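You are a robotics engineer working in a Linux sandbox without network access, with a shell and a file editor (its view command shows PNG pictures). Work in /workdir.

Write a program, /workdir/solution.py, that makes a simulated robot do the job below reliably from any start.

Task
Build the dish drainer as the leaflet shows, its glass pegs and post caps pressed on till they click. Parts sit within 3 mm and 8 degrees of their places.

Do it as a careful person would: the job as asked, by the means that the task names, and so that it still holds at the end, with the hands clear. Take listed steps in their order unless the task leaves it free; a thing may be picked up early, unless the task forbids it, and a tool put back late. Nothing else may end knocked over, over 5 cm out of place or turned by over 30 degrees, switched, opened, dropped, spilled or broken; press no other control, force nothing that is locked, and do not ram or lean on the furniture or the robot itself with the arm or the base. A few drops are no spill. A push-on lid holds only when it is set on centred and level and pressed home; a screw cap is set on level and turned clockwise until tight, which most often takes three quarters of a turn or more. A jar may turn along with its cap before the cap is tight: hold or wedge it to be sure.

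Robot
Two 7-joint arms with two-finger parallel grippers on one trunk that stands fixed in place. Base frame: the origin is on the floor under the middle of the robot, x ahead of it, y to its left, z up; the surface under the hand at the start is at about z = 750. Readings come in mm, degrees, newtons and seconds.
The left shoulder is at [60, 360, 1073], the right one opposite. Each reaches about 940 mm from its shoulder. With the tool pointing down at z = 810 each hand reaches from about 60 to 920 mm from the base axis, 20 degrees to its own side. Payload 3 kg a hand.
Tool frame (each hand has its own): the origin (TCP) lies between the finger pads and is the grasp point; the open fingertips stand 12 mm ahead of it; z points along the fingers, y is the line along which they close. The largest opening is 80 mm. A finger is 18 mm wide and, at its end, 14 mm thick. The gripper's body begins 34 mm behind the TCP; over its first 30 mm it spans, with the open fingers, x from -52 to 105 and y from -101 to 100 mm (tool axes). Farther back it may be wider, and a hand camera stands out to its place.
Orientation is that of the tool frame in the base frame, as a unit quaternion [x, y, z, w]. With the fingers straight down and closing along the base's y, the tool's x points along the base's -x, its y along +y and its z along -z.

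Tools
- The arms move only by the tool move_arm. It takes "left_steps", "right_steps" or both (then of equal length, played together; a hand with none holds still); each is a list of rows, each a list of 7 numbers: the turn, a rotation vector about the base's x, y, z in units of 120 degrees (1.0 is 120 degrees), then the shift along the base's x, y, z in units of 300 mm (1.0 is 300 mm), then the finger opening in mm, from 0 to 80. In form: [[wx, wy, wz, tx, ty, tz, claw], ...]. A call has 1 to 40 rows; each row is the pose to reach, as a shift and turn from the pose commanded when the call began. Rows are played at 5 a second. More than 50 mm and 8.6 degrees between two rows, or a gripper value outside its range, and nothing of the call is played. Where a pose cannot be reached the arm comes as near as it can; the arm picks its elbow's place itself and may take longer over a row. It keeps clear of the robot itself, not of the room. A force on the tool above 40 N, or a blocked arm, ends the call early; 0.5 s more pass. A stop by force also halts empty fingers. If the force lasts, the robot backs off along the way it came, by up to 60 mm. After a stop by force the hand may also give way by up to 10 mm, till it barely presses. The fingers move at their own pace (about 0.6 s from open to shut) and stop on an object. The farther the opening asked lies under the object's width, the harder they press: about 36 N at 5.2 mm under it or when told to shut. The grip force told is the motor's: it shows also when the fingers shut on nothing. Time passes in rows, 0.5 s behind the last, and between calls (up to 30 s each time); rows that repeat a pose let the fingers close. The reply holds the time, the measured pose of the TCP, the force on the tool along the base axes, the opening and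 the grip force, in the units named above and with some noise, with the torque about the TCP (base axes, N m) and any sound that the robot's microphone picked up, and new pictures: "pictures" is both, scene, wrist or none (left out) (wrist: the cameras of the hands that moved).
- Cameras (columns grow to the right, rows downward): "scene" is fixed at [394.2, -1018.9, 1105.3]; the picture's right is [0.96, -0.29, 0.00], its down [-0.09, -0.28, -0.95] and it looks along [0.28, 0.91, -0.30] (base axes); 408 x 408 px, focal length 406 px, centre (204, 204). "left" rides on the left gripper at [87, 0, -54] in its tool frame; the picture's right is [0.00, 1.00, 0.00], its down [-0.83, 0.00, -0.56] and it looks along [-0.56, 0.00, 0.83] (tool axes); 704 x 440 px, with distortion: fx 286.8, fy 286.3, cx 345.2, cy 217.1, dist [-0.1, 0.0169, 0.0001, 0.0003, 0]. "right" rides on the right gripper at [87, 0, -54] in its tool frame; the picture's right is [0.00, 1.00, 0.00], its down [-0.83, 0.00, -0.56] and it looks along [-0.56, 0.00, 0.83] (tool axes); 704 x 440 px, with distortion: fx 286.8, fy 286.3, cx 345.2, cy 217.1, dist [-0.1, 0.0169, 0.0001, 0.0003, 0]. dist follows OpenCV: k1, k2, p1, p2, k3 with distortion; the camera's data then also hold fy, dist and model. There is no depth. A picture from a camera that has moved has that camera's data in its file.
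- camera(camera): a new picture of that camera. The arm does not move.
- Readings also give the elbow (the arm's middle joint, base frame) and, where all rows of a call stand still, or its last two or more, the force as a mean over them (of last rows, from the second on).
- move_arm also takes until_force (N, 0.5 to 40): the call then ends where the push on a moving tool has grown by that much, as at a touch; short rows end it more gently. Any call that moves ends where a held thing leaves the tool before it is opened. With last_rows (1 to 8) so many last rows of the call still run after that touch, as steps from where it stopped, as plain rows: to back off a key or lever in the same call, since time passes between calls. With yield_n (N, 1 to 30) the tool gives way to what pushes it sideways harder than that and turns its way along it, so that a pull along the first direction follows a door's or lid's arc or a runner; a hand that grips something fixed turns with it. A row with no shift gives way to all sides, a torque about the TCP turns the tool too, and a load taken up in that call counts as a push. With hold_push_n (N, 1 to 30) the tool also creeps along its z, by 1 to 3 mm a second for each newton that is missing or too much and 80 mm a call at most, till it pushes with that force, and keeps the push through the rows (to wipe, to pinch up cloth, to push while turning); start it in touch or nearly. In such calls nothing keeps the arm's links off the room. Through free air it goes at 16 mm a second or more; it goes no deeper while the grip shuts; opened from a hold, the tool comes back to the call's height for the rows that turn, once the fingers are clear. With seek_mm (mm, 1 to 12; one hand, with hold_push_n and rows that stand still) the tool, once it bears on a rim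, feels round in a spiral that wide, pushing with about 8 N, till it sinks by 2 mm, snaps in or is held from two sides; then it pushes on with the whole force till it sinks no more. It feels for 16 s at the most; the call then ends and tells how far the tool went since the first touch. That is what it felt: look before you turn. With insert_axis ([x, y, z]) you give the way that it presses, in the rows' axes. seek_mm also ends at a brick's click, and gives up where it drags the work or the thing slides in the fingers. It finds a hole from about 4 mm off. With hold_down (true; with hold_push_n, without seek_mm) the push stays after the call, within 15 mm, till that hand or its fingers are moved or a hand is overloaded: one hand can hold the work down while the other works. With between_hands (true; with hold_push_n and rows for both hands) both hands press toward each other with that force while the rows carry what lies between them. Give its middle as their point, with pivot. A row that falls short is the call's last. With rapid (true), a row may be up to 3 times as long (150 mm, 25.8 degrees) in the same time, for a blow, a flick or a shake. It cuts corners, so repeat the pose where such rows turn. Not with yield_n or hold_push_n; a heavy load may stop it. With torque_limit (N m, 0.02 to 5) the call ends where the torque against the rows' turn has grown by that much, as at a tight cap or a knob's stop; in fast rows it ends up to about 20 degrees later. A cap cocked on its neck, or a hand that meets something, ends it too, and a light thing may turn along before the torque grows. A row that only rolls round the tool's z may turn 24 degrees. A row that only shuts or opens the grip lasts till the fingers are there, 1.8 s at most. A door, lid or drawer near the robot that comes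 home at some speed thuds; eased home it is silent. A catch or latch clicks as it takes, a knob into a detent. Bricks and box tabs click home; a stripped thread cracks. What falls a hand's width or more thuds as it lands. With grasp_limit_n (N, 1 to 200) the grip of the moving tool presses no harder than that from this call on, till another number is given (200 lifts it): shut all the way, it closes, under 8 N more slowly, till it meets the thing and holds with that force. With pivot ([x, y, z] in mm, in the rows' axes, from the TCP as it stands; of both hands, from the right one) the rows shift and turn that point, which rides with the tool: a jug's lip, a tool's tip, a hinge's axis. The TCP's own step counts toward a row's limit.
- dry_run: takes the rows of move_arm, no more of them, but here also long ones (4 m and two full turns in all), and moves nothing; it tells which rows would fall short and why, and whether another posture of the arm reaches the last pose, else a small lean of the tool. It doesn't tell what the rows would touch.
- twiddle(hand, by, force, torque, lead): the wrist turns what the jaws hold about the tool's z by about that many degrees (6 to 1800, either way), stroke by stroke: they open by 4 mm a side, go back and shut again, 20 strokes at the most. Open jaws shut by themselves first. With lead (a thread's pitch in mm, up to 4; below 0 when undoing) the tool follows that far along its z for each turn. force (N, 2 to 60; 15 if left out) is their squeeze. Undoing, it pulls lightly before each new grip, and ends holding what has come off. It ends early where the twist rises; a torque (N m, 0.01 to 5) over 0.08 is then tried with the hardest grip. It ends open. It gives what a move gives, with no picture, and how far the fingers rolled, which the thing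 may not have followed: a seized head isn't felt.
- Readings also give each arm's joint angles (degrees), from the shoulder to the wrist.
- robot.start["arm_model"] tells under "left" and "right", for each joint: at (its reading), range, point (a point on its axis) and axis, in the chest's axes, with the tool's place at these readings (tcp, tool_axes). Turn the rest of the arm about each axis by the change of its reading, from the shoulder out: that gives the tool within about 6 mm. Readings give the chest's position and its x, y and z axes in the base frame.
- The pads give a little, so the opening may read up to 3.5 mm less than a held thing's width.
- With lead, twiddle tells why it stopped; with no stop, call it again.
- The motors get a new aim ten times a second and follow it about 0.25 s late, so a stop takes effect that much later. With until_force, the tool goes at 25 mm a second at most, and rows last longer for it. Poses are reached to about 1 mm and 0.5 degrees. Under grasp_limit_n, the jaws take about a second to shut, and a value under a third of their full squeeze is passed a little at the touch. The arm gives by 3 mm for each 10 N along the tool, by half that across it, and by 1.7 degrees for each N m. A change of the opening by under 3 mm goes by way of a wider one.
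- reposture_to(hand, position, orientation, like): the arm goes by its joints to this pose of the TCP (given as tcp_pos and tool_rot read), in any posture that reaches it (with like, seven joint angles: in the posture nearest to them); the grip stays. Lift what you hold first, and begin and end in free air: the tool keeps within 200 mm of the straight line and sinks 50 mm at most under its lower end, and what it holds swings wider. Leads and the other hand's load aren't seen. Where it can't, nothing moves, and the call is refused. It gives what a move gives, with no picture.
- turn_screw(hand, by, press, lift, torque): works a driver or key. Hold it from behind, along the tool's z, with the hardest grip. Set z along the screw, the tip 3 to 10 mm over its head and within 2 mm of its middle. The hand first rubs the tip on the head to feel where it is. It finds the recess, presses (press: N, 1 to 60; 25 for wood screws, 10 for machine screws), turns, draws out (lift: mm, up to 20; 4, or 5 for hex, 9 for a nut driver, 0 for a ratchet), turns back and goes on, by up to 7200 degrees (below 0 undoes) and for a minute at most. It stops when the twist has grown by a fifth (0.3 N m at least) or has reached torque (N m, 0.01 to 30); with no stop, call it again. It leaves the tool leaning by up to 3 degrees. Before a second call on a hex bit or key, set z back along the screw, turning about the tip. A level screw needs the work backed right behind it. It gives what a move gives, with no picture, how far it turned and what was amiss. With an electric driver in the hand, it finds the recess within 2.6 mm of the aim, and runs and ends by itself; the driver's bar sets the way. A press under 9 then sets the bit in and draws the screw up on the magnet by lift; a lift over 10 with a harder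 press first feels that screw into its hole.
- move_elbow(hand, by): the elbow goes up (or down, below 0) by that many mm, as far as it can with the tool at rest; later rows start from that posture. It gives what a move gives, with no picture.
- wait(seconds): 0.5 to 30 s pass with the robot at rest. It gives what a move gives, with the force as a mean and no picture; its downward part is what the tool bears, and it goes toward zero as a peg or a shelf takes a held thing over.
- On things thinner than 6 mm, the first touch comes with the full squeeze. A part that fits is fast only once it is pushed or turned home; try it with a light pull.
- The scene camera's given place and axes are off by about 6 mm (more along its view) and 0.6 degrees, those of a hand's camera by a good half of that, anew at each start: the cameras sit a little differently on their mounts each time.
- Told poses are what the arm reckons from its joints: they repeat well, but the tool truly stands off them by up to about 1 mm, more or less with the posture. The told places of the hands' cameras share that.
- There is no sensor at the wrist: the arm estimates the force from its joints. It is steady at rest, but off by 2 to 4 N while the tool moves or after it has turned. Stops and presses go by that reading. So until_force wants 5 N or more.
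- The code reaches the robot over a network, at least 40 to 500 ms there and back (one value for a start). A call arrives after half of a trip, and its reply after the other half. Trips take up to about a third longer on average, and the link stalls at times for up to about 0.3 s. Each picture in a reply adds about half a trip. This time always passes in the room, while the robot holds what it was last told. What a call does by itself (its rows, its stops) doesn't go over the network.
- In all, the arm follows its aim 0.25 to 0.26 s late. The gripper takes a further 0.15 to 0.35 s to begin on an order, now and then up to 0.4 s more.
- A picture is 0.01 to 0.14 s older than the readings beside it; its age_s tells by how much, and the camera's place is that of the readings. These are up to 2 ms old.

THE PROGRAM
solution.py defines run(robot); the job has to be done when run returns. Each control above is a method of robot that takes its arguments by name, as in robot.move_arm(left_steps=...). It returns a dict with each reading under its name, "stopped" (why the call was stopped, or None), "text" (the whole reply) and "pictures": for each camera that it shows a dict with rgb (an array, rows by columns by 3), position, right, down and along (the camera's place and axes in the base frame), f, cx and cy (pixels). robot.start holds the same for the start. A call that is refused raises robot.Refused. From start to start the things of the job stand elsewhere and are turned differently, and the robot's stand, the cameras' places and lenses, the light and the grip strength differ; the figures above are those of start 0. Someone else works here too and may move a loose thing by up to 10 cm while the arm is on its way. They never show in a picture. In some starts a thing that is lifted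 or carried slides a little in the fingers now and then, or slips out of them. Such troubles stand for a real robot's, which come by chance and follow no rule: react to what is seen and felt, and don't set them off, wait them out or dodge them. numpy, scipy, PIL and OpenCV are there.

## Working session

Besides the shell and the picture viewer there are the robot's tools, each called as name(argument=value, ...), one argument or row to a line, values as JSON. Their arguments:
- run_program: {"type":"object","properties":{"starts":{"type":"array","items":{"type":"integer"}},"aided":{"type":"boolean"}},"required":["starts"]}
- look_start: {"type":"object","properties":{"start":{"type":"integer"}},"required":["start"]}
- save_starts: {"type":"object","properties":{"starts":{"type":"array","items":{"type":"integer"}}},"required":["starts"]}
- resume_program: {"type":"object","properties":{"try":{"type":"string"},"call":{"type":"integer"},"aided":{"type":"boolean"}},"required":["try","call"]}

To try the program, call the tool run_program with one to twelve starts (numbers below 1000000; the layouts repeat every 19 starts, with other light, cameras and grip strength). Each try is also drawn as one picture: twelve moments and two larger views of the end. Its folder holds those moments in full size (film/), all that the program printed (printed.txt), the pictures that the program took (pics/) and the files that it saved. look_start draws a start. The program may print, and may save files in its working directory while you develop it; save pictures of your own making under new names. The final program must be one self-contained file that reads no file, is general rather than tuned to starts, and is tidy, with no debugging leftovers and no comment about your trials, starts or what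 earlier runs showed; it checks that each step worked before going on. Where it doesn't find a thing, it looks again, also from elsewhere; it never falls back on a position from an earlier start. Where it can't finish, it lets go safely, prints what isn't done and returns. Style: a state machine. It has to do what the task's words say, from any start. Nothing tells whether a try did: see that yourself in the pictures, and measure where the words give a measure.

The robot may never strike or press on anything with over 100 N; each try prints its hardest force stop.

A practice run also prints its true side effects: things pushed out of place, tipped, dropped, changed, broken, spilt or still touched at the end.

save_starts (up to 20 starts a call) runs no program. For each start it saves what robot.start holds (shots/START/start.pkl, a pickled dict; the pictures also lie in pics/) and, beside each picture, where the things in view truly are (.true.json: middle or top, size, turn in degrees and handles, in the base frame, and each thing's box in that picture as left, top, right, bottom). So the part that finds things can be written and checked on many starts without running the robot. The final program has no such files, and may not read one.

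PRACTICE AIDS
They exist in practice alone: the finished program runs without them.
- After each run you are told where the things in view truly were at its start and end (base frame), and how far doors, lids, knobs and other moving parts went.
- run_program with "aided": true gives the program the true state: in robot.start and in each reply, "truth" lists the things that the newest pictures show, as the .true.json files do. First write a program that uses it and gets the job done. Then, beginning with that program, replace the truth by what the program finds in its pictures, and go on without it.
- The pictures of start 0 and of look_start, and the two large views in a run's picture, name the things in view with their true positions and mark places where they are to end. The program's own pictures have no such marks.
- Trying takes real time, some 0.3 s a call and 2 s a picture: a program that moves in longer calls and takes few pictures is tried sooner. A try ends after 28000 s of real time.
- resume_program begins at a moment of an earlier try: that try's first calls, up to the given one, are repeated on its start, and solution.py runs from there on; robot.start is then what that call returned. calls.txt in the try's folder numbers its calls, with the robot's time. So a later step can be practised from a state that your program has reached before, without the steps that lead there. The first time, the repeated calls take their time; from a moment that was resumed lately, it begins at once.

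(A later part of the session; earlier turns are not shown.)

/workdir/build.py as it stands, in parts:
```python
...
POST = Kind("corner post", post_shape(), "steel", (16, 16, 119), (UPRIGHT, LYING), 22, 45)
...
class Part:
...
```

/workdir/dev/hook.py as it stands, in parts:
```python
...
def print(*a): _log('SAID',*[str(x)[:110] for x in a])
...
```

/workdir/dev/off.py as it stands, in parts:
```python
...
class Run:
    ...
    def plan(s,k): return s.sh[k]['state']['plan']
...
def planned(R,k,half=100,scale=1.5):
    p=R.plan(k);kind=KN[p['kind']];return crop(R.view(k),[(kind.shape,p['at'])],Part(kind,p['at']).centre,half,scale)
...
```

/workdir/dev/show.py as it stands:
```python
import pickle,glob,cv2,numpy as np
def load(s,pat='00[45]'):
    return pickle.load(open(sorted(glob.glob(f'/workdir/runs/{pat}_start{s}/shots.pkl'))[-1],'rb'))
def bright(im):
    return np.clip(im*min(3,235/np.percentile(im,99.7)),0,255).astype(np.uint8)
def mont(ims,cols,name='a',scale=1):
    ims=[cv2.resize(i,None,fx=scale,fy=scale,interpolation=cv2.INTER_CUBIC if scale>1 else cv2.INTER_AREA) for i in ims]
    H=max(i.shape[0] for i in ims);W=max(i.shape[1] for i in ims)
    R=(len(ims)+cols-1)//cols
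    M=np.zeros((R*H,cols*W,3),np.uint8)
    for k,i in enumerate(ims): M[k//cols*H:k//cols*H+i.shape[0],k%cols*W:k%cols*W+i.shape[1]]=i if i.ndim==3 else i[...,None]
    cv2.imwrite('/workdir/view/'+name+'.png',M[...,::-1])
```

```bash
cd /workdir && cat src/d_vision.py
```

```text
# ---------------------------------------------------------------- pictures

# Bounds of log(red / green) and log(blue / green), counted from the table's wood.
COLOURS = {
    "wood": ((-0.08, 0.10), (-0.13, 0.075)),
    "green": ((-0.52, -0.235), (0.0, 0.235)),
    "teal": ((-9.0, -0.52), (0.08, 0.42)),
    "cream": ((-0.20, -0.02), (0.05, 0.245)),
    "grey": ((-0.26, -0.09), (0.20, 0.42)),
    "steel": ((-0.45, 0.05), (0.0, 0.45)),
    "blue": ((-2.0, -0.1), (0.46, 3.0)),
    "yellow": ((-0.1, 3.0), (-3.0, -0.2)),
}
VIEW_ERROR = (0.35, 0.35, 0.3, 0.04, 0.04, 0.04)
ARM_ERROR = (1.5, 1.5, 1.5, 0.2, 0.2, 0.2)
FIXED = (0, 0, 0, 0, 0, 0)
IN_HAND = 125                   # what is nearer to a camera than this lies between its fingers


def sample(image, pixels, how=cv2.INTER_LINEAR):
    """The image at any array of pixel places."""
    count = pixels.size // 2
    grid = np.zeros((count // 1024 + 1, 1024, 2), np.float32)
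    grid.reshape(-1, 2)[:count] = pixels.reshape(-1, 2)
    values = cv2.remap(image, grid, None, how, borderMode=cv2.BORDER_REPLICATE)
    return values.reshape(-1, *image.shape[2:])[:count].reshape(pixels.shape[:-1] + image.shape[2:])


class Camera:
    """What is known of one hand's camera: its place on the tool and how it renders the table's wood."""
    NOMINAL = pose((86.7, 0, -53.6), turn((0, -34.2, 0)) @ turn((0, 0, 90)))

    def __init__(self):
        self.mount = self.NOMINAL
        self.wood = np.zeros(2)


class View:
    """One picture of a hand camera, with the pose of the tool that took it and the bodies of the other hand."""

    def __init__(self, camera, picture, tool, opening, screens=()):
        self.camera, self.tool, self.screens = camera, tool, screens
        self.gripper = finger_shape(opening)
        self.gripper.solids.append(HAND.solids[0])
        self.focal = np.array([picture["f"], picture.get("fy", picture["f"])])
        self.centre = np.array([picture["cx"], picture["cy"]]) - 0.5
        self.distortion = picture.get("dist", np.zeros(5))
        rgb = np.asarray(picture["rgb"], np.float32)
        self.size = np.array(rgb.shape[1::-1])
        self.tone = np.log(cv2.GaussianBlur(rgb, (0, 0), 0.6) / np.float32(np.percentile(rgb, 90) + 1) + 0.3)
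        smooth = np.log(cv2.GaussianBlur(rgb, (0, 0), 1.1) + 4)
        self.chroma, self.light = smooth[..., ::2] - smooth[..., 1:2], smooth[..., 1].copy()
        self._colours, self._clear = {}, None

    @property
    def eye(self):
        return self.tool @ self.camera.mount

    def colour(self, name):
        """How well each pixel matches a material, from 0 to 1."""
        if name == "shine":
            return self.shine
        if name not in self._colours:
            low, high = np.array(COLOURS[name]).T + self.camera.wood
            inside = np.minimum(self.chroma - low, high - self.chroma).min(-1)
            self._colours[name] = np.clip(0.5 + inside / 0.05, 0, 1).astype(np.float32)
        return self._colours[name]

    @cached_property
    def shine(self):
        """Steel that mirrors the ceiling: grey, and narrower or brighter than a tray."""
        grey = self.colour("grey")
        wide = cv2.morphologyEx(cv2.medianBlur((255 * grey).astype(np.uint8), 9), cv2.MORPH_OPEN, np.ones((31, 31)))
        gleam = self.light - cv2.medianBlur((40 * self.light).astype(np.uint8), 55) / np.float32(40)
        return grey * np.maximum(cv2.dilate(wide, np.ones((5, 5))) < 100, np.clip(5 * gleam - 0.7, 0, 1))

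    def project(self, points):
        """Pixels of points in the camera's frame, and which of them fall in the picture."""
        depth = np.maximum(points[..., 2], 1)
        x, y = points[..., 0] / depth, points[..., 1] / depth
        k1, k2, p1, p2, k3 = self.distortion
        r = np.minimum(x * x + y * y, 4)
        scale = 1 + r * (k1 + r * (k2 + r * k3))
        u = (x * (scale + 2 * p1 * y + 2 * p2 * x) + p2 * r) * self.focal[0] + self.centre[0]
        v = (y * (scale + 2 * p1 * y + 2 * p2 * x) + p1 * r) * self.focal[1] + self.centre[1]
        inside = (u > 5) & (v > 5) & (u < self.size[0] - 6) & (v < self.size[1] - 6)
        return np.stack([u, v], -1), inside & (depth > 20) & (r < 4)

    def clear(self, pixels):
        """Which pixels the hand's own fingers leave free."""
        if self._clear is None:
            grid = np.mgrid[:self.size[1]:4, :self.size[0]:4][::-1].transpose(1, 2, 0)
            rays = cv2.undistortPoints(((grid - self.centre) / self.focal).reshape(-1, 1, 2), np.eye(3),
                                       np.array(self.distortion))[:, 0]
            far = apply(self.camera.mount, 400 * np.c_[rays, np.ones(len(rays))])
            hidden = self.gripper.hides(far, self.camera.mount[:3, 3], 1.0)
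            self._clear = 1 - hidden.reshape(grid.shape[:2]).astype(np.float32)
        return sample(self._clear, pixels / 4) > 0.9

    def covered(self, bodies, widest=np.inf):
        """The pixels that the solids of some bodies cover, leaving out those that are too wide."""
        mask = np.zeros(self.light.shape, np.float32)
        for shape, at in bodies:
            for solid in shape.solids:
                corners, inside = self.project(apply(inverse(self.eye) @ at, solid.skin(20)))
                if inside.any() and 2 * min(solid.half[:2]) < widest:
                    cv2.fillConvexPoly(mask, cv2.convexHull(corners.round().astype(np.int32)), 1)
            rods = shape.edges[shape.edges[:, 15] > 0]
            points = apply(inverse(self.eye) @ at, rods[:, :3])
            for pixel, inside, radius in zip(*self.project(points), self.focal[0] * rods[:, 15] / norm(points)):
                if inside:
                    cv2.circle(mask, pixel.round().astype(int).tolist(), int(radius + 2), 1, -1)
        return mask

    def sees(self, points, screens):
        return unscreened(self.eye[:3, 3], points, [*screens, *self.screens])

    def edges(self, at, points, tangents):
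        """Pixels, outward normals and visibility of edge samples of a body posed in the camera's frame."""
        pixels, inside = self.project(apply_each(at, points))
        along = unit(self.project(apply_each(at, points + 0.5 * tangents))[0] - pixels)
        return pixels, along[..., ::-1] * [-1, 1], inside

    def find_edges(self, pixels, normals, cues, reach):
        """For each sample the way along its normal to the likeliest edge, and that edge's strength."""
        steps = np.arange(-reach - 1, reach + 1.01, 0.5)
        line = pixels[:, None] + steps[:, None] * normals[:, None]
        aside = 1.2 * (normals[:, ::-1] * [-1, 1])[:, None]
        profile = sum(sample(self.tone, line + k * aside, cv2.INTER_CUBIC) for k in (-1, 0, 1)) / 3
        slope = contrast(profile[:, :-2] - profile[:, 2:], cues[:, None])
        before, here, after, steps = slope[:, :-2], slope[:, 1:-1], slope[:, 2:], steps[2:-2]
        merit = ((here >= before) & (here > after) & (here > 0.02)) * np.sqrt(here)
        merit = merit * np.exp(-0.5 * (steps / (0.6 * reach)) ** 2)
        best = np.arange(len(pixels)), merit.argmax(1)
        bend = np.minimum(before[best] - 2 * here[best] + after[best], -1e-6)
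        way = steps[best[1]] + np.clip(0.25 * (before[best] - after[best]) / bend, -0.5, 0.5)
        return way, here[best] * (merit[best] > 0)


def contrast(difference, cues):
    signed = np.maximum(dot(difference, cues), 0)
    return np.where(cues.any(-1), signed, norm(difference))


def unscreened(eye, points, screens):
    """Which points no body, given as (shape, pose), hides from an eye."""
    free, rays = np.ones(len(points), bool), unit(points - eye)
    for shape, at in screens:
        centre, radius = shape.bounds
        near = free & (norm(np.cross(rays, apply(at, centre) - eye)) < radius)
        if near.any():
            back = inverse(at)
            free[near] = ~shape.hides(apply(back, points[near] - 3 * rays[near]), apply(back, eye), 1.0)
    return free


def best_views(views, point, count=4):
    """The nearest views that have a point in the picture."""
    showing = [view for view in views if view.project(apply(inverse(view.eye), point))[1]]
    return sorted(showing, key=lambda view: norm(view.eye[:3, 3] - point))[:count]


# ---------------------------------------------------------------- fitting shapes to pictures

class Estimate:
    """A pose with its expected errors (mm and degrees, in its own axes); a zero holds that freedom fixed."""

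    def __init__(self, at, spread=FIXED, pivot=np.eye(4)):
        self.prior, self.back = at @ pivot, inverse(pivot)
        self.spread = np.array(spread, float)
        self.free = np.flatnonzero(self.spread)
        self.change, self.at = np.zeros(6), at

    def set(self, change):
        self.change, self.at = change, nudged(self.prior, change) @ self.back


class Sighting:
    """A body in a view. After adjust, count samples were in sight and hits of them lay on an edge."""

    def __init__(self, view, shape, body, screens=(), tool=None, mount=None):
        self.view, self.shape, self.body = view, shape, body
        self.tool = tool or Estimate(view.tool, VIEW_ERROR)
        self.mount = mount or Estimate(view.camera.mount)
        self.count = self.hits = 0
        points = shape.outline(inverse(self.placed())[:3, 3])[0]
        self.open = view.sees(apply(body.at, points), screens)
        if body is not tool:
            self.open &= ~view.gripper.hides(apply(inverse(view.tool) @ body.at, points), view.camera.mount[:3, 3], -0.4)

    def placed(self):
        return inverse(self.tool.at @ self.mount.at) @ self.body.at

    def equations(self, reach, columns):
        """Weighted rows that tie the free numbers to the edges found within so many pixels."""
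        at = self.placed()
        eye = inverse(at)[:3, 3]
        points, tangents, facing = self.shape.outline(eye)
        pixels, normals, inside = self.view.edges(at, points, tangents)
        seen = self.open & facing & inside & ~self.shape.hides(points, eye, -0.4)
        seen &= self.view.clear(pixels) | (norm(points - eye) < IN_HAND)
        points, pixels, normals = points[seen], pixels[seen], normals[seen]
        way, strength = self.view.find_edges(pixels, normals, self.shape.edges[seen, 12:15], reach)
        on_edge = np.abs(way) < np.maximum(0.9, 0.65 * self.view.focal[0] / norm(points - eye))
        self.count, self.hits = len(way), np.sum(on_edge * np.minimum(strength / 0.04, 1))
        scale = max(0.6, reach / 2.5)
        weight = np.sqrt(np.minimum(strength / 0.08, 1)) / (1 + (way / scale) ** 2) / (1.5 * scale)
        rows = np.zeros((len(way), len(columns)))
        for estimate in {self.body, self.tool, self.mount}:
            change = estimate.change
            for k in estimate.free:
                estimate.set(change + 0.01 * np.eye(6)[k])
                moved = self.view.project(apply(self.placed(), points))[0] - pixels
                rows[:, columns[estimate, k]] = dot(moved, normals) / 0.01
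            estimate.set(change)
        return rows * weight[:, None], way * weight


def adjust(sightings, reaches=(6, 5, 4, 3, 2, 2, 2)):
    """Move all estimates together until the shapes' edges lie on those of the pictures."""
    estimates = list(dict.fromkeys(e for s in sightings for e in (s.body, s.tool, s.mount)))
    columns = {key: n for n, key in enumerate((e, k) for e in estimates for k in e.free)}
    stiffness = np.array([e.spread[k] ** -2 for e, k in columns])
    for reach in reaches:
        matrix, vector = np.diag(stiffness), -stiffness * [e.change[k] for e, k in columns]
        for sighting in sightings:
            rows, way = sighting.equations(reach, columns)
            matrix, vector = matrix + rows.T @ rows, vector + rows.T @ way
        sightings = [s for s in sightings if s.count]
        step = np.linalg.solve(matrix, vector)
        for e in estimates:
            e.set(e.change + [step[columns[e, k]] if e.spread[k] else 0 for k in range(6)])


def agreement(sightings):
    """The share of the edge samples in sight that the pictures bear out."""
    return sum(s.hits for s in sightings) / (sum(s.count for s in sightings) + 4)


def fit(shape, at, spread, views, screens=(), pivot=np.eye(4), reaches=(6, 5, 4, 3, 2, 2, 2)):
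    body = Estimate(at, spread, pivot)
    sightings = [Sighting(view, shape, body, screens) for view in views]
    adjust(sightings, reaches)
    return body.at, agreement(sightings)


def fit_closely(shape, at, spread, views, screens, pivot):
    """A fit that is led by the colour cues, and ends on whatever edges are there."""
    body = Estimate(at, spread, pivot)
    adjust([Sighting(view, shape, body, screens) for view in views], (5, 4, 3))
    sightings = [Sighting(view, shape.plain, body, screens) for view in views]
    adjust(sightings, (2, 2))
    return body.at, agreement(sightings)


def rate(shape, colour, poses, views, reach, screens=()):
    """For many poses at once, how well colour and contrast bear out the shape's edges, from 0 to 1."""
    poses = np.asarray(poses)
    total, count = np.zeros(len(poses)), np.zeros(len(poses))
    for view in views:
        at = inverse(view.eye) @ poses
        if not view.project(apply(at[0], shape.edges[:, :3]))[1].any():
            continue
        eyes = -np.einsum("nji,nj->ni", at[:, :3, :3], at[:, :3, 3])
        points, tangents, facing = shape.outline(eyes[:, None])
        pixels, normals, seen = view.edges(at, points, tangents)
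        seen &= facing & view.sees(apply(poses[0], points[0]), screens)
        inner, outer = pixels - reach * normals, pixels + reach * normals
        step = sample(view.tone, inner) - sample(view.tone, outer)
        merit = np.tanh(contrast(step, shape.edges[:, 12:15]) / 0.2)
        if colour:
            seen &= view.clear(pixels) | (norm(points - eyes[:, None]) < IN_HAND)
            merit = np.maximum(merit, np.tanh(norm(step) / 0.2) * (1 - sample(view.colour(colour), outer)))
            merit *= np.maximum(sample(view.colour(colour), inner), shape.edges[:, 13] < 0)
        total, count = total + np.sum(merit * seen, 1), count + seen.sum(1)
    return total / (np.maximum(count, 0.8 * count[0]) + 0.1 * len(shape.edges))


def search(shape, colour, at, spread, views, screens=(), pivot=np.eye(4)):
    """The best rated pose round about a rough one, by ever narrower draws."""
    random, spread = np.random.default_rng(0), np.array(spread, float)
    for scale, reach in ((1, 4), (0.7, 4), (0.45, 3), (0.25, 2.5), (0.12, 2)):
        draws = random.normal(size=(25 * np.count_nonzero(spread), 6)) * spread * scale
        draws[0] = 0
        poses = at @ pivot @ nudges(draws) @ inverse(pivot)
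        at = poses[rate(shape.sketch, colour, poses, views, reach, screens).argmax()]
    return at


def calibrate_on_fingers(camera, views):
    """Place a camera on its tool from where the open fingertips show, and note its colour of the wood."""
    marks = fingertip_marks(80)
    shifts = np.mgrid[-9:9.1:1.2, -7:7.1:1.0, -10:10.1:1.0].reshape(3, -1).T
    poses = np.tile(np.eye(4), (len(shifts), 1, 1))
    poses[:, :3, 3] = shifts
    merit = sum(rate(marks, None, view.tool @ poses, [view], 3) for view in views[:3])
    mount = Estimate(shifted(camera.mount, -shifts[merit.argmax()]), (2, 2, 2, 0.2, 0.2, 0.2))
    adjust(finger_sightings(views, mount))
    camera.mount = mount.at
    chroma = np.concatenate([view.chroma[:280:4, ::4].reshape(-1, 2) for view in views])
    warmth = chroma[:, 0] - chroma[:, 1]
    camera.wood = np.median(chroma[warmth > np.percentile(warmth, 70)], 0)


def calibrate_on_base(base, views):
    """Refine the cameras' places until all views agree on the base; gives the base's pose."""
    body, sightings = Estimate(base, (5, 5, 0.3, 0, 0, 2)), []
    mounts = {view.camera: Estimate(view.camera.mount, (2, 2, 2, 0.3, 0.3, 0.3)) for view in views}
    for view in views:
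        mount = mounts[view.camera]
        sightings += [Sighting(view, BASE, body, mount=mount), *finger_sightings([view], mount)]
    adjust(sightings)
    for camera, mount in mounts.items():
        camera.mount = mount.at
    return body.at


def finger_sightings(views, mount):
    tool = Estimate(np.eye(4))
    return [Sighting(view, fingertip_marks(80), tool, (), tool, mount) for view in views]


# ---------------------------------------------------------------- maps of the table

CELL = 2.5
MAP_X, MAP_Y = np.mgrid[200:1080:CELL, -720:820:CELL]


def colour_map(views, colour, height, screens=()):
    """How well each spot of a level plane shows a material, over the views that see it (NaN: none does)."""
    points = np.dstack([MAP_X, MAP_Y, 0 * MAP_X + height])
    total, weight = 0, 0
    for view in views:
        local = apply(inverse(view.eye), points)
        pixels, seen = view.project(local)
        seen[seen] = view.sees(points[seen], screens)
        trust = (seen & view.clear(pixels)) * (300 / norm(local)) ** 4
        total, weight = total + trust * sample(view.colour(colour), pixels), weight + trust
    return np.where(weight > 0.02, total / (weight + 1e-9), np.nan).astype(np.float32)


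def patches(chart, length, width, count, yaws, allowed=True):
    """The best places (x, y, yaw) for a rectangle that the map fills and whose surroundings it leaves empty."""
    chart, border = np.nan_to_num(chart), 10
    reach = np.ceil((np.hypot(length, width) / 2 + border) / CELL) * CELL
    x, y = np.mgrid[-reach:reach + 1:CELL, -reach:reach + 1:CELL]
    best, best_yaw = np.full(chart.shape, -1, np.float32), np.zeros(chart.shape)
    for yaw in yaws:
        cos, sin = np.cos(np.radians(yaw)), np.sin(np.radians(yaw))
        out = np.maximum(np.abs(x * cos + y * sin) - length / 2, np.abs(y * cos - x * sin) - width / 2)
        inside, around = out <= 0, (out > 2) & (out < border)
        merit = cv2.filter2D(chart, -1, inside / inside.sum() - 0.7 * around / around.sum(),
                             borderType=cv2.BORDER_CONSTANT)
        best_yaw[merit > best] = yaw
        best = np.maximum(best, merit * allowed)
    found = []
    while len(found) < count and best.max() > 0.15:
        cell = np.unravel_index(best.argmax(), best.shape)
        found.append((MAP_X[cell], MAP_Y[cell], best_yaw[cell]))
        local = apply(inverse(flat(*found[-1][:2], 0, found[-1][2])), np.dstack([MAP_X, MAP_Y, 0 * MAP_X]))
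        best[(np.abs(local[..., 0]) < 0.6 * length + 5) & (np.abs(local[..., 1]) < 0.6 * width + 5)] = -1
    return found


class Cloud:
    """How well each point in the space round a spot shows a material that no known body accounts for."""
    STEP = 4.0

    def __init__(self, views, colour, spot, known, floor, inland_at):
        self.origin = np.array([spot[0] - 180, spot[1] - 180, TABLE - self.STEP])
        points = self.origin + self.STEP * np.moveaxis(np.mgrid[:91, :91, :40], 0, -1)
        total, count = 0, 0
        for view in views:
            match = np.where(view.covered(known), np.float32(0.4), view.colour(colour))
            pixels, seen = view.project(apply(inverse(view.eye), points))
            seen &= view.clear(pixels)
            eye = view.eye[:3, 3]
            behind = eye + (points - eye) * (eye[2] - TABLE) / np.maximum(eye[2] - points[..., 2:], 1)
            trust = seen * np.where(inland_at(behind) > 0, 1, 0.4)
            total, count = total + trust * sample(cv2.dilate(match, np.ones((3, 3))), pixels), count + seen
        merit = (total / np.maximum(count, 3)) ** 2 - (points[..., 2] < floor.height(points, [0])[0] - self.STEP)
        self.merit = np.pad(merit[1:-1, 1:-1, 1:-1], 1, constant_values=-1)

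    def rate(self, poses, points):
        cells = np.round((apply_each(poses, points) - self.origin) / self.STEP).astype(int)
        return self.merit.take(np.ravel_multi_index(np.moveaxis(cells, -1, 0), self.merit.shape, "clip")).mean(-1)

    def poses(self, shape, count):
        """Unlike poses, turned any way, in which a shape lies best within the cloud."""
        random, points = np.random.default_rng(0), shape.skin(8)
        points = points[random.permutation(len(points))[:60]]
        odds = np.maximum(self.merit.ravel(), 1e-3) ** 4
        cells = np.transpose(np.unravel_index(random.choice(odds.size, 60000, p=odds / odds.sum()), self.merit.shape))
        poses = nudges(np.c_[self.origin + self.STEP * cells, turn_of(Rotation.random(len(cells), 0).as_matrix())])
        poses[:, :3, 3] = apply_each(poses, -random.choice(points, (len(poses), 1)))[:, 0]
        poses = poses[np.argsort(-self.rate(poses, points[:30]))[:150]]
        for scale in (1, 0.7, 0.5, 0.35, 0.25):
            steps = nudges(np.vstack([np.zeros(6), random.normal(size=(60, 6)) * (5, 5, 5, 10, 10, 10) * scale]))
            tries = poses[:, None] @ (pose(points.mean(0)) @ steps @ pose(-points.mean(0)))
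            poses = tries[np.arange(len(poses)), self.rate(tries, points).argmax(1)]
        poses, found = poses[np.argsort(-self.rate(poses, points))], []
        while len(poses) and len(found) < count:
            found.append(poses[0])
            poses = poses[norm(apply_each(poses - poses[0], points)).mean(1) > 0.3 * shape.bounds[1]]
        return found


def footprint(shape, at, margin):
    """The cells of the map under a body."""
    cells = np.round((apply(at, shape.skin(30))[:, 1::-1] - (MAP_Y[0, 0], MAP_X[0, 0])) / CELL).astype(np.int32)
    outside = cv2.fillConvexPoly(np.ones(MAP_X.shape, np.uint8), cv2.convexHull(cells), 0)
    return cv2.distanceTransform(outside, cv2.DIST_L2, 3) * CELL <= margin
```

```bash
cd /workdir && cat dev/off.py dev/mkcases.py dev/cases.py dev/ed.py dev/lg.py; ls runs | tail -30
```

```text
import sys,time,glob; sys.path.insert(0,'/workdir/dev')
from show import *
exec(compile(''.join(open(f).read() for f in sorted(glob.glob('/workdir/src/*.py'))),'/workdir/build.py','exec'))
open('/workdir/build.py','w').write(''.join(open(f).read() for f in sorted(glob.glob('/workdir/src/*.py'))))
np.set_printoptions(precision=2,suppress=True,linewidth=200)
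S=[0,1,4,7,8,10,11,12,13,15,16,17,18]
def mkviews(s):
    D=load(s);cams={'left':Camera(),'right':Camera()};vs=[]
    for sh in D['shots']:
        p=sh['pic'];told=pose(p['position'],Rotation.from_matrix(np.array([p['right'],p['down'],p['along']]).T).as_matrix())@inverse(Camera.NOMINAL)
        told[:3,3]=(told[:3,3]+sh['pose'][0])/2
        v=View(cams[sh['hand']],p,told,80);v.rgb=p['rgb'];vs.append(v)
    return D,cams,vs
def draw(v,items,scale=1):
    im=cv2.resize(bright(v.rgb),None,fx=scale,fy=scale,interpolation=cv2.INTER_CUBIC)
    for sh,at in items:
        T=inverse(v.eye)@at;eye=inverse(T)[:3,3];X,Tn,fa=sh.outline(eye);uv,ok=v.project(apply(T,X))
        for p in (uv[ok&fa&~sh.hides(X,eye,-.4)]+.5)*scale-.5:cv2.circle(im,tuple(int(round(x)) for x in p),1,(255,0,0),-1)
    return im[::-1,::-1]
def pp(at): return np.r_[at[:3,3],heading(at),angle(at[:3,2],UP)].round(1)
import os
def survey_data(s,run=None):
    if run is None and s in S:
        D,cams,vs=mkviews(s);return D,cams,vs[:4]+vs[8:12]+vs[4:8]+vs[12:18]
    D=load(s,run or '007');cams={'left':Camera(),'right':Camera()};vs=[]
    for sh in D['shots']:
        v=View(cams[sh['hand']],sh['pic'],sh['tool'],sh['w']);v.rgb=sh['pic']['rgb'];v.tag=sh['tag'];vs.append(v)
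    return D,cams,vs
def calibrated(s,run=None):
    D,cams,vs=survey_data(s,run);f=f'/workdir/dev/cache/cal{s}{run}.pkl'
    if not os.path.exists(f):
        rv,lv,sv=vs[:4],vs[4:8],vs[:8]
        calibrate_on_fingers(cams['right'],rv);calibrate_on_fingers(cams['left'],lv)
        x,y,a=patches(colour_map(sv,'green',762),300,190,1,range(0,180,3))[0]
        c=[search(BASE,None,flat(x,y,750,a+k),(4,4,0,0,0,1.5),sv[2:6]) for k in(0,180)];at=c[rate(BASE,None,c,sv,2).argmax()]
        body=Estimate(at,(5,5,.3,0,0,2));mounts={c:Estimate(c.mount,(2,2,2,.3,.3,.3)) for c in cams.values()}
        adjust([Sighting(v,BASE,body,mount=mounts[v.camera]) for v in sv]+finger_sightings(rv,mounts[cams['right']])+finger_sightings(lv,mounts[cams['left']]))
        pickle.dump(({h:(mounts[c].at,c.wood) for h,c in cams.items()},body.at),open(f,'wb'))
    m,B=pickle.load(open(f,'rb'))
    for h in cams: cams[h].mount,cams[h].wood=m[h]
    return D,cams,vs,B
def ray(v,uv):
    r=cv2.undistortPoints(((np.array(uv,float)-v.centre)/v.focal).reshape(-1,1,2),np.eye(3),np.array(v.distortion))[0,0]
    return v.eye[:3,3],v.eye[:3,:3]@[*r,1]
KN={k.name:k for k in KINDS}
def scene_of(s):
    b,g,t,tr,lf,ps=pickle.load(open(f'/workdir/dev/cache/scene{s}.pkl','rb'));sc=Scene();sc.base,sc.ground,sc.table=b,np.where(g<800,np.minimum(g,775),g),t
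    sc.inland=(ndimage.distance_transform_edt(sc.table)*CELL).astype(np.float32);sc.trays=list(zip((TRAY,RAIL_TRAY),tr));sc.leaflet=[(LEAFLET,lf)];sc.loose=[Part(KN[n],a) for n,a in ps];return sc
class FakeRobot:
    start=pickle.load(open('/workdir/shots/5/start.pkl','rb'))
def arms(): return [Arm(FakeRobot,s) for s in ('left','right')]
def top(sc,marks=()):
    h=sc.relief().layers[0]-750;im=cv2.applyColorMap(np.clip(np.sqrt(np.maximum(h,0))*18,0,255).astype(np.uint8),cv2.COLORMAP_TURBO)[...,::-1].copy()
    im[~np.kron(sc.table,np.ones((2,2),bool))]//=2
    for p,c in [(p.centre,(255,255,255)) for p in sc.stock(CAP)]+[(m,(255,0,255)) for m in marks]:
        cv2.circle(im,tuple(((p[:2]-Relief.ORIGIN)/1.25).astype(int)[::-1].tolist()),12,c,2)
    return im[60:660,60:1120][::-1,::-1]
def loadrun(name):
    f=open(sorted(glob.glob(f'/workdir/runs/{name}/shots.pkl') or glob.glob(f'/workdir/runs/{name}*/shots.pkl'))[-1],'rb');D=dict(shots=[])
    while True:
        try:x=pickle.load(f)
        except Exception:return D
        if 'tag' in x:D['shots'].append(x)
        else:D.update(x)
class Run:
    def __init__(s,name):
        s.D=loadrun(name);s.sh=s.D['shots'];s.cams={h:Camera() for h in ('left','right')}
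        for h,c in s.cams.items(): c.mount,c.wood=s.sh[-1]['state']['cams'][h]
    def view(s,k):
        x=s.sh[k];p=dict(x['pic']);p['rgb']=cv2.imdecode(p['rgb'],1);o,w,_=x['state']['arms']['left' if x['hand']=='right' else 'right']
        v=View(s.cams[x['hand']],p,x['tool'],x['w'],[(HAND,o),(finger_shape(w),o)]);v.rgb=p['rgb'];return v
    def scene(s,k):
        t=s.sh[k]['state'];sc=Scene();sc.base,sc.ground,sc.table=t['base'],s.D['ground'],s.D['table']
        sc.inland=(ndimage.distance_transform_edt(sc.table)*CELL).astype(np.float32);sc.trays=list(zip((TRAY,RAIL_TRAY),t['trays']));sc.leaflet=[(LEAFLET,a) for a in t['leaflet']];sc.loose=[Part(KN[n],a,m,mv) for n,a,m,mv in t['loose']]
        sc.fitted=[(KN[n],dict(STEPS)[KN[n]][i]) for n,i in t['fitted']];return sc
    def plan(s,k): return s.sh[k]['state']['plan']
    def part(s,k,sc): return min(sc.loose,key=lambda q:distance(q.at,s.plan(k)['at']))
    def held(s,k): p=s.plan(k);return s.sh[k]['state']['arms'][p['arm']][0]@inverse(p['grip'])
def crop(v,items,point,half=110,scale=2):
    im=draw(v,items,scale);u=(v.size-1-v.project(apply(inverse(v.eye),point))[0])*scale
    return cv2.getRectSubPix(np.ascontiguousarray(im),(int(2*half*scale),)*2,tuple(map(float,u)))
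def planned(R,k,half=100,scale=1.5):
    p=R.plan(k);kind=KN[p['kind']];return crop(R.view(k),[(kind.shape,p['at'])],Part(kind,p['at']).centre,half,scale)
def surv(n):
    sh,m,B=pickle.load(open(f'/workdir/dev/cache/surv/{n}.pkl','rb'));cams={h:Camera() for h in m};vs=[]
    for h,c in cams.items():c.mount,c.wood=m[h]
    for x in sh:
        rgb=cv2.imdecode(x['pic']['rgb'],1);vs.append(View(cams[x['hand']],dict(x['pic'],rgb=rgb),x['tool'],80));vs[-1].rgb=rgb
    return vs,B
class Case(Run):
    def __init__(s,name):
        s.f=f'/workdir/dev/cache/cases/{name}.pkl';s.c=c=pickle.load(open(s.f,'rb'));s.D=c['D'];s.sh=s.D['shots'];s.cams={h:Camera() for h in ('left','right')}
        for h,cam in s.cams.items(): cam.mount,cam.wood=s.sh[-1]['state']['cams'][h]
        s.kind,s.spot=KN[c['kind']],c['spot'];s.true=None if c['true'] is None else Part(s.kind,c['true']);s.sc=s.scene(0);s.vs=[s.view(i) for i in range(len(s.sh)-1)];s.sc.track_base(s.vs)
    def label(s,at): s.c['true']=at;pickle.dump(s.c,open(s.f,'wb'))
def ps(p): return p and f'{p.centre.round().astype(int).tolist()} t{p.tilt:.0f} {p.merit:.2f}'.replace(', ',',')
# labelled look-round cases -> cache/cases/*.pkl
from off import *
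os.makedirs('cache/cases',exist_ok=True)
for d in sorted(glob.glob(f'../runs/{sys.argv[1]}_*')):
    n=os.path.basename(d)
    try:R=Run(n)
    except Exception as e:continue
    tags=[x['tag'] for x in R.sh];last=None
    for k in range(1,len(tags)):
        if tags[k]=='look_round' and tags[k-1]!='look_round':
            e=k
            while e<len(tags) and tags[e]=='look_round':e+=1
            st=R.sh[k]['state'];kind=KN[st.get('sought') or R.plan(k)['kind']];sc=R.scene(k);vs=[R.view(i) for i in range(k,e)]
            if len(vs)<2:continue
            sc.track_base(vs);spot=st.get('spot')
            if spot is None:spot=np.r_[np.mean([v.eye[:2,3] for v in vs],0)+(45,0),800]
            cands=[]
            for i in range(e,len(tags)):
                p=R.plan(i)
                if p and tags[i] in('grasp',) and p['kind']==kind.name and not any(Part(kind,p['at']).overlaps(q) for q in sc.loose):
                    cands.append(Part(kind,p['at']).fitted(vs,(3,3,3,3,3,3),sc.bodies()))
                    if len(cands)>3 or tags[min(i+1,len(tags)-1)] in('align','set_down'):break
            t=max(cands,key=lambda p:p.merit,default=None)
            first=tags[k-1]!='inspect' or tags[k-3:k].count('grasp')
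            if not first:continue
            print(n[4:].replace('start',''),k,kind.name[-4:],len(vs),spot[:2].round(),t and (t.centre.round().astype(int).tolist(),round(t.tilt),round(float(t.merit),2)),end=' | ')
            pickle.dump(dict(D=dict(R.D,shots=R.sh[k:e]+R.sh[-1:]),kind=kind.name,spot=spot,true=t and t.at),open(f'cache/cases/{n[:3]}_{n[9:]}_{k}.pkl','wb'))
from off import *
from multiprocessing import Pool
def desc(t): return 'NONE' if not t else f"{t.arm.side[0]}{t.cost:.0f}w{t.width}/{t.opening:.0f} {lean(t.grasp):.0f}>{lean(t.goal@t.grip):.0f} "+('seat' if t.seat is not None else 'drag' if not t.width else ('T' if t.topples else '')+'LU'[int(Part(t.part.kind,t.goal).tilt<20)])
def one(n):
    C=Case(n);t0=time.time();L=list(C.sc.loose);f=f'cache/found_{n}.pkl'
    if 'plan' in sys.argv:
        at=pickle.load(open(f,'rb'))
        if at is None:return n+' unfound'
        p=Part(C.kind,at);C.sc.loose=[q for q in L if q.kind is not C.kind or 1]+[p];P=Planner(C.sc,arms());st=C.sc.stock;C.sc.stock=lambda k:[p] if k is C.kind else st(k)
        t=P.next_transfer(C.kind,C.sc.open_seats(C.kind));return f'{n[1:]} {C.kind.name[-4:]} t{p.tilt:.0f} {"" if not t or t.part is p else "UNFIT "}{desc(t)} {time.time()-t0:.0f}s'
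    C.sc.find(C.kind,C.vs,C.spot,.57,260);new=[p for p in C.sc.loose if p not in L]
    p=new[0] if new else None;e=norm(p.centre-C.true.centre) if p and C.true else 99;pickle.dump(p and p.at,open(f,'wb'))
    ph=max([q for q in C.sc.tried if not C.true or norm(q.centre-C.true.centre)>30 and not any(q.overlaps(Part(*x)) for x in C.sc.parts())],key=lambda q:q.merit,default=None)
    if e<4 and p.merit>.7 and p.merit>(ph.merit if ph else 0)+.2:return ''
    return f'{n[1:]} {C.kind.name[-4:]} '+(f'{p.merit:.2f}/{ph.merit if ph else 0:.2f} e{e:.0f}' if e<4 else f'BAD {ps(p)} true {ps(C.true)} ph {ps(ph)}')+f' {time.time()-t0:.0f}s'
if __name__=='__main__':
    A=[a for a in sys.argv[1:] if a!='plan']
    N=[os.path.basename(f)[:-4] for f in sorted(glob.glob('cache/cases/*')) if not A or any(a in f or a in pickle.load(open(f,'rb'))['kind'] for a in A)]
    print(len(N),' | '.join(filter(None,Pool(2).map(one,N,1))).replace('0.','.'))
def sub(f,a,b):
    f='/workdir/'+f;s=open(f).read();assert s.count(a)==1,(f,a,s.count(a));open(f,'w').write(s.replace(a,b))
def span(f,a,b,new):
    f='/workdir/'+f;s=open(f).read();i=s.index(a);j=s.index(b,i+1) if b else len(s);open(f,'w').write(s[:i]+new+s[j:])
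import sys,re
# compact log: lg.py RUNDIR [from-pattern]
L=open(f'/workdir/runs/{sys.argv[1]}/log.txt').read().split('\n');pat=sys.argv[2] if len(sys.argv)>2 else 'INJECTED'
i=next((k for k,l in enumerate(L) if pat in l),0);o=[]
r=lambda s:re.sub(r'(-?\d+)\.\d\b',r'\1',s)
for l in L[i:i+int(sys.argv[3]) if len(sys.argv)>3 else None]:
    w=l.split()
    if not w:continue
    if w[0]=='SAID':
        if 'slipped' in l and 'INJ' in o[-1]:continue
        o.append('\n'*('INJECTED' in l)+'!'+r(' '.join(w[1:]).replace('Setback: ','').replace('corner ','').replace('INJECTED','INJ').replace('is not where it was seen','gone').replace('lies otherwise than it seemed','otherwise').replace('the fingers ','').replace(' something on the way down',''))[:60])
    elif w[0]=='choose' and '==' in l:x=l.split('== ')[1].split();o.append(r(' '.join([x[1][:4],x[2][0]+x[3].split('.')[0]]+x[4:7]+(x[7:11] if x[13]!='seat' else [])+['t'+x[12],x[13],x[15]+'/'+x[16]])))
    elif w[0] in('look_round','search'):o.append(w[0][0].upper()+w[1].split('-')[0]+r(' '+' '.join(w[4:]).split('missing')[0].strip().replace('(post','(').replace('0.','.')))
    elif w[0]=='inspect':
        v=[float(x) for x in re.search(r'\[(.*?)\]',l).group(1).split()] if '[' in l else [0]
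        if float(w[4][1:])<.7 or max(map(abs,v[:3]))>6:o.append('i'+w[1].split('-')[0]+' '+w[4][2:]+' d%.0f'%max(map(abs,v[:3])))
print(sys.argv[1],'; '.join(o))
016_start112
016_start113
016_start114
016_start115
016_start116
016_start117
016_start118
016_start119
016_start120
016_start121
017_start122
017_start123
017_start124
017_start125
017_start126
017_start127
017_start128
017_start129
017_start130
017_start131
018_start132
018_start133
018_start134
018_start135
018_start136
018_start137
018_start138
018_start139
018_start140
018_start141
```

```bash
cd /workdir && cat src/b_shapes.py | sed -n 60,169p; grep -n "POST\b\|def post\|class Kind" src/c_models.py; sed -n '/^class Kind/,/^STEPS/p' src/c_models.py
```

```text
    def _steps(self, length, least=1):
        count = max(least, int(round(length / self.spacing)))
        return (np.arange(count) + 0.5) / count

    def line(self, a, b, cue, face=0.0, beyond=0.0, radii=(0.0, 0.0)):
        along = np.subtract(b, a)
        steps = self._steps(norm(along))
        self._add(a + steps[:, None] * along, along, face, beyond, cue, np.interp(steps, (0, 1), radii))

    def rod(self, a, b, cue, radius_a, radius_b):
        self.line(a, b, cue, radii=(radius_a, radius_b))
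        self.line(b, a, cue, radii=(radius_b, radius_a))

    def ring(self, centre, radius, cue, way=1, face=(0, 1), beyond=(0, 0)):
        """A level circle, its face inside (way 1) or outside (way -1); normals as (outward, upward)."""
        angles = 2 * np.pi * self._steps(2 * np.pi * radius, 16)
        out = np.c_[np.cos(angles), np.sin(angles), 0 * angles]
        self._add(centre + radius * out, way * np.cross(UP, out), face[0] * out + face[1] * UP,
                  beyond[0] * out + beyond[1] * UP, cue)

    def rectangle(self, centre, half_x, half_y, cue, way=1):
        corners = centre + np.array([[1, 1, 0], [-1, 1, 0], [-1, -1, 0], [1, -1, 0]])[::way] * [half_x, half_y, 0]
        for k in range(4):
            self.line(corners[k - 1], corners[k], cue, UP)

    def block_outline(self, centre, half, cue):
        faces = np.vstack([np.eye(3), -np.eye(3)])
        for face, beyond in itertools.product(faces, faces):
            if face @ beyond == 0:
                middle, along = centre + (face + beyond) * half, np.cross(face, beyond) * half
                self.line(middle - along, middle + along, cue, face, beyond)

    def lathe_outline(self, profile, cue):
        """The outline of a convex body of revolution, from (radius, height) pairs going up."""
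        profile = np.array(profile, float)
        normals = [(0, -1), *unit(np.diff(profile, axis=0)[:, ::-1] * [1, -1]), (0, 1)]
        for (radius, z), below, above in zip(profile, normals, normals[1:]):
            self.ring((0, 0, z), radius, cue, 1, above, below)
            self.ring((0, 0, z), radius, cue, -1, below, above)
        for (radius_a, a), (radius_b, b) in zip(profile, profile[1:]):
            if b - a > 4 * abs(radius_a - radius_b):
                self.rod((0, 0, a), (0, 0, b), cue, radius_a, radius_b)

    def box(self, x, y, low, high, half_x, half_y):
        self.solids.append(Solid(np.array([x, y, (low + high) / 2]), np.array([half_x, half_y, (high - low) / 2])))

    def cylinder(self, x, y, low, high, radius):
        self.box(x, y, low, high, radius, radius)
        self.solids[-1].is_round = True

    def join(self, other, at):
        """Take in another shape, turned by whole quarters about z."""
        edges = other.edges.copy()
        edges[:, :12] = (edges[:, :12].reshape(-1, 3) @ at[:3, :3].T).reshape(-1, 12)
        edges[:, :3] += at[:3, 3]
        self.edges = np.vstack([self.edges, edges])
        self.solids += [Solid(apply(at, s.centre), np.abs(at[:3, :3]) @ s.half, s.is_round) for s in other.solids]

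    def outline(self, eye):
        """Edge points, tangents and which of them face an eye, all in the shape's own frame."""
        points, tangents, face, beyond, _, radii = np.hsplit(self.edges, range(3, 16, 3))
        toward = eye - points
        facing = (dot(toward, face) >= 0) & (dot(toward, beyond) <= 0)
        if not radii.any():
            return np.broadcast_to(points, toward.shape), tangents, facing
        toward = toward - tangents * dot(toward, tangents)[..., None]
        span = norm(toward)[..., None] + 1e-9
        share, toward = np.minimum(radii / span, 1), toward / span
        points = points + radii * (share * toward + np.sqrt(1 - share ** 2) * np.cross(tangents, toward))
        return points, tangents, facing & (share[..., 0] < 0.7)

    def hides(self, points, eye, grow):
        """Which of the points lie behind a solid, grown by so many mm."""
        hidden = np.zeros(len(points), bool)
        for solid in self.solids:
            enter, leave = solid.crossing(points, eye - points, grow)
            hidden |= np.minimum(leave, 1) > np.maximum(enter, 0)
        return hidden

    def holds(self, points, grow):
        """Which of the points lie in a solid, grown by so many mm."""
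        crossings = [solid.crossing(points, UP, grow) for solid in self.solids]
        return np.any([(enter < 0) & (leave > 0) for enter, leave in crossings], 0)

    def skin(self, spacing):
        return np.concatenate([solid.skin(spacing) for solid in self.solids])

    @cached_property
    def sketch(self):
        """The same shape with fewer edge samples."""
        shape = Shape()
        shape.edges = self.edges[::len(self.edges) // 110 + 1]
        return shape

    @cached_property
    def plain(self):
        """The same shape without colour cues, for any background."""
        shape = Shape()
        shape.join(self, np.eye(4))
        shape.edges[:, 12:15] = ANY
        return shape

    @cached_property
    def bounds(self):
        """Centre and radius of a ball round the solids."""
        points = self.skin(1000)
        return (points.min(0) + points.max(0)) / 2, norm(np.ptp(points, axis=0)) / 2


51:def post_shape():
162:class Kind:
213:POST = Kind("corner post", post_shape(), "steel", (16, 16, 119), (UPRIGHT, LYING), 22, 45)
228:    (POST, [flat(x, y, FLOOR) for x, y in SOCKETS]),
235:FRAME = (POST, *RAILS)
239:          POST: [flat(52 * k - 129.8, 65.8, PLATE) for k in range(4)],
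242:                  + [(*at[:2, 3], 12, 10, 10) for at in PACKED[POST]])
class Kind:
    """A sort of part. Its frame has the origin under its middle and z up."""
    name: str
    shape: Shape
    colour: str
    size: tuple         # along x, y and z
    postures: tuple     # how it can come to rest
    depth: float        # how far it travels in or on its mate
    topple: float       # how far it may lean when it is let go to lie flat
    clicks: bool = False

    @property
    def is_round(self):
        return self.size[0] == self.size[1]

    @property
    def trace(self):
        """The colour that it is sought by."""
        return "shine" if self.colour == "steel" else self.colour

    @property
    def middle(self):
        return pose((0, 0, self.size[2] / 2))

    @cached_property
    def hull(self):
        """The room that it takes up."""
        shape = Shape()
        if self.is_round:
            shape.cylinder(0, 0, 0, self.size[2], self.size[0] / 2)
        else:
            shape.box(0, 0, 0, self.size[2], self.size[0] / 2, self.size[1] / 2)
        return shape

    def resting(self, posture, x, y, level, yaw):
        """Its pose when it rests with its middle over a spot."""
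        return flat(x, y, level + self.extent(posture)[2] / 2, yaw) @ posture @ inverse(self.middle)

    def slack(self, propped):
        """How far a rough pose may be off, with x along its length."""
        if self.size[0] > 150:
            return 4, 4, 5, 12 * propped, 3, 2
        return 5, 5, 5, 10 * propped, 15 * propped, 15

    def extent(self, posture):
        return np.abs(posture[:3, :3]) @ self.size


HOOP = Kind("plate hoop", hoop_shape(), "cream", (100, 6, 73), (UPRIGHT, LYING), 14, 55)
PEG = Kind("glass peg", peg_shape(), "teal", (15, 15, 80), (UPRIGHT, LYING), 13, 45, clicks=True)
CUP = Kind("cutlery cup", cup_shape(), "cream", (54, 54, 88), (UPRIGHT, LYING, INVERTED), 12, 0)
POST = Kind("corner post", post_shape(), "steel", (16, 16, 119), (UPRIGHT, LYING), 22, 45)
LONG_RAIL = Kind("long rail", rail_shape(132, GREENER), "green", (290, 22, 12), (UPRIGHT, LYING), 34, 45)
SHORT_RAIL = Kind("short rail", rail_shape(76, PALER), "cream", (178, 22, 12), (UPRIGHT, LYING), 22, 45)
CAP = Kind("post cap", cap_shape(), "teal", (21, 21, 17), (UPRIGHT, LYING, INVERTED), 10, 24, clicks=True)

HAND = hand_shape()
BASE = base_shape()
LEAFLET = leaflet_shape()
LEAFLET_LEAN = pose(rotation=turn((0, -60, 0)))

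# The steps of the leaflet in their order, with the places in the base's frame.
STEPS = [
```

```bash
cd /workdir/dev && export OMP_NUM_THREADS=1 && cat > t.py <<'E'
from off import *
R=Run('018_start137')
x=R.sh[85];print(x['tag'],x['truth'][:3] if x['truth'] else None, len(x['truth']))
print([t.get('name') for t in x['truth']])
E
python t.py; python lg.py 018_start137
```

```text
look_round [{'name': 'drainer base', 'centre': [561.0, -29.0, 766.0], 'size': [300.0, 190.0, 32.0], 'yaw': 169.0, 'tilt': 0, 'foot_top_z': [750.0, 782.0]}, {'name': 'plate hoop', 'centre': [526.0, -22.0, 797.0], 'size': [6.0, 100.0, 74.0], 'yaw': 169.0, 'tilt': 5, 'foot_top_z': [760.0, 834.0]}, {'name': 'plate hoop', 'centre': [653.0, -47.0, 797.0], 'size': [6.0, 100.0, 74.0], 'yaw': -11.0, 'tilt': 0, 'foot_top_z': [760.0, 834.0]}] 16
['drainer base', 'plate hoop', 'plate hoop', 'plate hoop', 'plate hoop', 'plate hoop', 'cutlery cup', 'corner post', 'corner post', 'corner post', 'corner post', 'long rail', 'short rail', 'long rail', 'short rail', 'glass peg']
018_start137 
!INJ post [621 214 854]; L#51 ( (542 176 765) 123 .66); post r7 [542 175 765] -> [425 -435 768] t123 DOWN89 18/18; i#55 .58 d85; !post: met; i#58 .76 d73; post r6 [425 -495 757] t90 seat 45/45; post l0 [447 321 817] t0 seat 0/0; 
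!INJ post [420 7 869]; L#71 ( (528 -185 758) 92 .61); post l0 [551 323 817] t0 seat 0/0; post l0 [499 322 817] t0 seat 0/0; 
!INJ post [486 266 802]; L#83 ( (400 255 765) 102 .80); post l8 [400 254 765] -> [650 226 776] t102 DOWN89 3/17; post l7 [680 277 765] t90 seat 30/60; !a post otherwise; i#91 .81 d84; post l9 [663 247 765] -> [410 405 768] t94 DOWN89 4/1; post l7 [470 405 757] t90 seat 30/60; !a post otherwise; i#97 .83 d85; post l8 [436 406 756] -> [650 226 776] t91 DOWN89 1/11; post l7 [680 277 765] t90 seat 30/60; !a post otherwise; i#103 .80 d85; post l9 [662 248 765] -> [410 405 768] t94 DOWN89 4/12; post l7 [470 405 757] t90 seat 30/60; !a post otherwise; i#109 .81 d84; post l8 [435 404 756] -> [650 226 776] t90 DOWN89 0/0; post l8 [680 277 765] t90 seat 30/60; !a post otherwise; i#115 .81 d87; post l9 [664 249 765] -> [606 285 768] t93 DOWN89 3/6; !the post slipped out of the fingers; L#120 ( (688 277 765) 90 .84); post l2 [687 277 765] -> [687 270 758] t90 DOWN0 45/45; !a post otherwise; i#124 .75 d85; post l8 [666 250 766] -> [606 285 776] t90 DOWN89 0/6; post l7 [657 315 765] t90 seat 45/45; !a post otherwise; i#129 .79 d84; post l9 [627 296 768] -> [410 405 768] t90 DOWN89 0/0; !post: shut to 22 mm; !post: shut to 22 mm; post l7 [470 405 757] t90 seat 30/60; !no post is at hand; S#146 ( (465 -46 823) 161 .46); post r10 [465 -45 822] -> [387 -421 768] t161 DOWN89 59/15; !a post gone; i#162 .49 d51; L#164 ( (598 -189 758) 90 .58); !no post is at hand; !A post was not found.; S#168 ; !Not done: 1 x post; !Not done: 2 x long rail; !Not done: 2 x short rail; !Not done: 4 x post cap
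```

```bash
cd /workdir/dev && export OMP_NUM_THREADS=1 && cat > t.py <<'E'
from off import *
R=Run('018_start137')
ims=[]
for k in range(83,100):
    x=R.sh[k];print(k,x['tag'],[ (t['centre'],t['tilt'],t['yaw']) for t in x['truth'] if t['name']=='corner post' and t['tilt']>5], R.plan(k) and Part(POST,R.plan(k)['at']).centre)
for k in (87,88,89,91,92,93,94,95):
    ims.append(planned(R,k,130,1.3))
mont(ims,4)
E
python t.py; grep -n "def mont" -A8 show.py
```

```text
83 look_round [([506.0, -8.0, 810.0], 39, 33.0), ([401.0, 254.0, 766.0], 103, 112.0)] [498.95 322.4  817.11]
84 look_round [([506.0, -8.0, 810.0], 39, 33.0), ([401.0, 254.0, 766.0], 103, 112.0)] [498.95 322.4  817.11]
85 look_round [([506.0, -8.0, 810.0], 39, 33.0), ([401.0, 254.0, 766.0], 103, 112.0)] [498.95 322.4  817.11]
86 look_round [([506.0, -8.0, 810.0], 39, 33.0), ([401.0, 254.0, 766.0], 103, 112.0)] [498.95 322.4  817.11]
87 inspect [([506.0, -8.0, 810.0], 39, 33.0), ([401.0, 254.0, 766.0], 103, 112.0)] [400.38 254.67 765.15]
88 inspect [([506.0, -8.0, 810.0], 39, 33.0), ([401.0, 254.0, 766.0], 103, 112.0)] [400.38 254.67 765.15]
89 grasp [([506.0, -8.0, 810.0], 39, 33.0), ([401.0, 254.0, 766.0], 103, 112.0)] [400.53 254.35 765.37]
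90 set_down [([506.0, -8.0, 810.0], 39, 33.0), ([680.0, 278.0, 822.0], 90, -30.0)] [400.53 254.35 765.37]
91 inspect [([506.0, -8.0, 810.0], 39, 33.0), ([680.0, 277.0, 770.0], 86, -34.0)] [680.  277.5 765.8]
92 inspect [([506.0, -8.0, 810.0], 39, 33.0), ([680.0, 277.0, 770.0], 86, -34.0)] [680.  277.5 765.8]
93 inspect [([506.0, -8.0, 810.0], 39, 33.0), ([680.0, 277.0, 770.0], 86, -34.0)] [663.   247.57 765.75]
94 inspect [([506.0, -8.0, 810.0], 39, 33.0), ([680.0, 277.0, 770.0], 86, -34.0)] [663.   247.57 765.75]
95 grasp [([506.0, -8.0, 810.0], 39, 33.0), ([680.0, 277.0, 770.0], 86, -34.0)] [662.95 247.84 766.71]
96 set_down [([506.0, -8.0, 810.0], 39, 33.0), ([436.0, 405.0, 815.0], 89, 90.0)] [662.95 247.84 766.71]
97 inspect [([506.0, -8.0, 810.0], 39, 33.0), ([437.0, 406.0, 758.0], 90, 90.0)] [470.  405.  757.8]
98 inspect [([506.0, -8.0, 810.0], 39, 33.0), ([437.0, 406.0, 758.0], 90, 90.0)] [470.  405.  757.8]
99 inspect [([506.0, -8.0, 810.0], 39, 33.0), ([437.0, 406.0, 758.0], 90, 90.0)] [436.14 406.23 756.63]
6:def mont(ims,cols,name='a',scale=1):
7-    ims=[cv2.resize(i,None,fx=scale,fy=scale,interpolation=cv2.INTER_CUBIC if scale>1 else cv2.INTER_AREA) for i in ims]
8-    H=max(i.shape[0] for i in ims);W=max(i.shape[1] for i in ims)
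9-    R=(len(ims)+cols-1)//cols
10-    M=np.zeros((R*H,cols*W,3),np.uint8)
11-    for k,i in enumerate(ims): M[k//cols*H:k//cols*H+i.shape[0],k%cols*W:k%cols*W+i.shape[1]]=i if i.ndim==3 else i[...,None]
12-    cv2.imwrite('/workdir/view/'+name+'.png',M[...,::-1])
```

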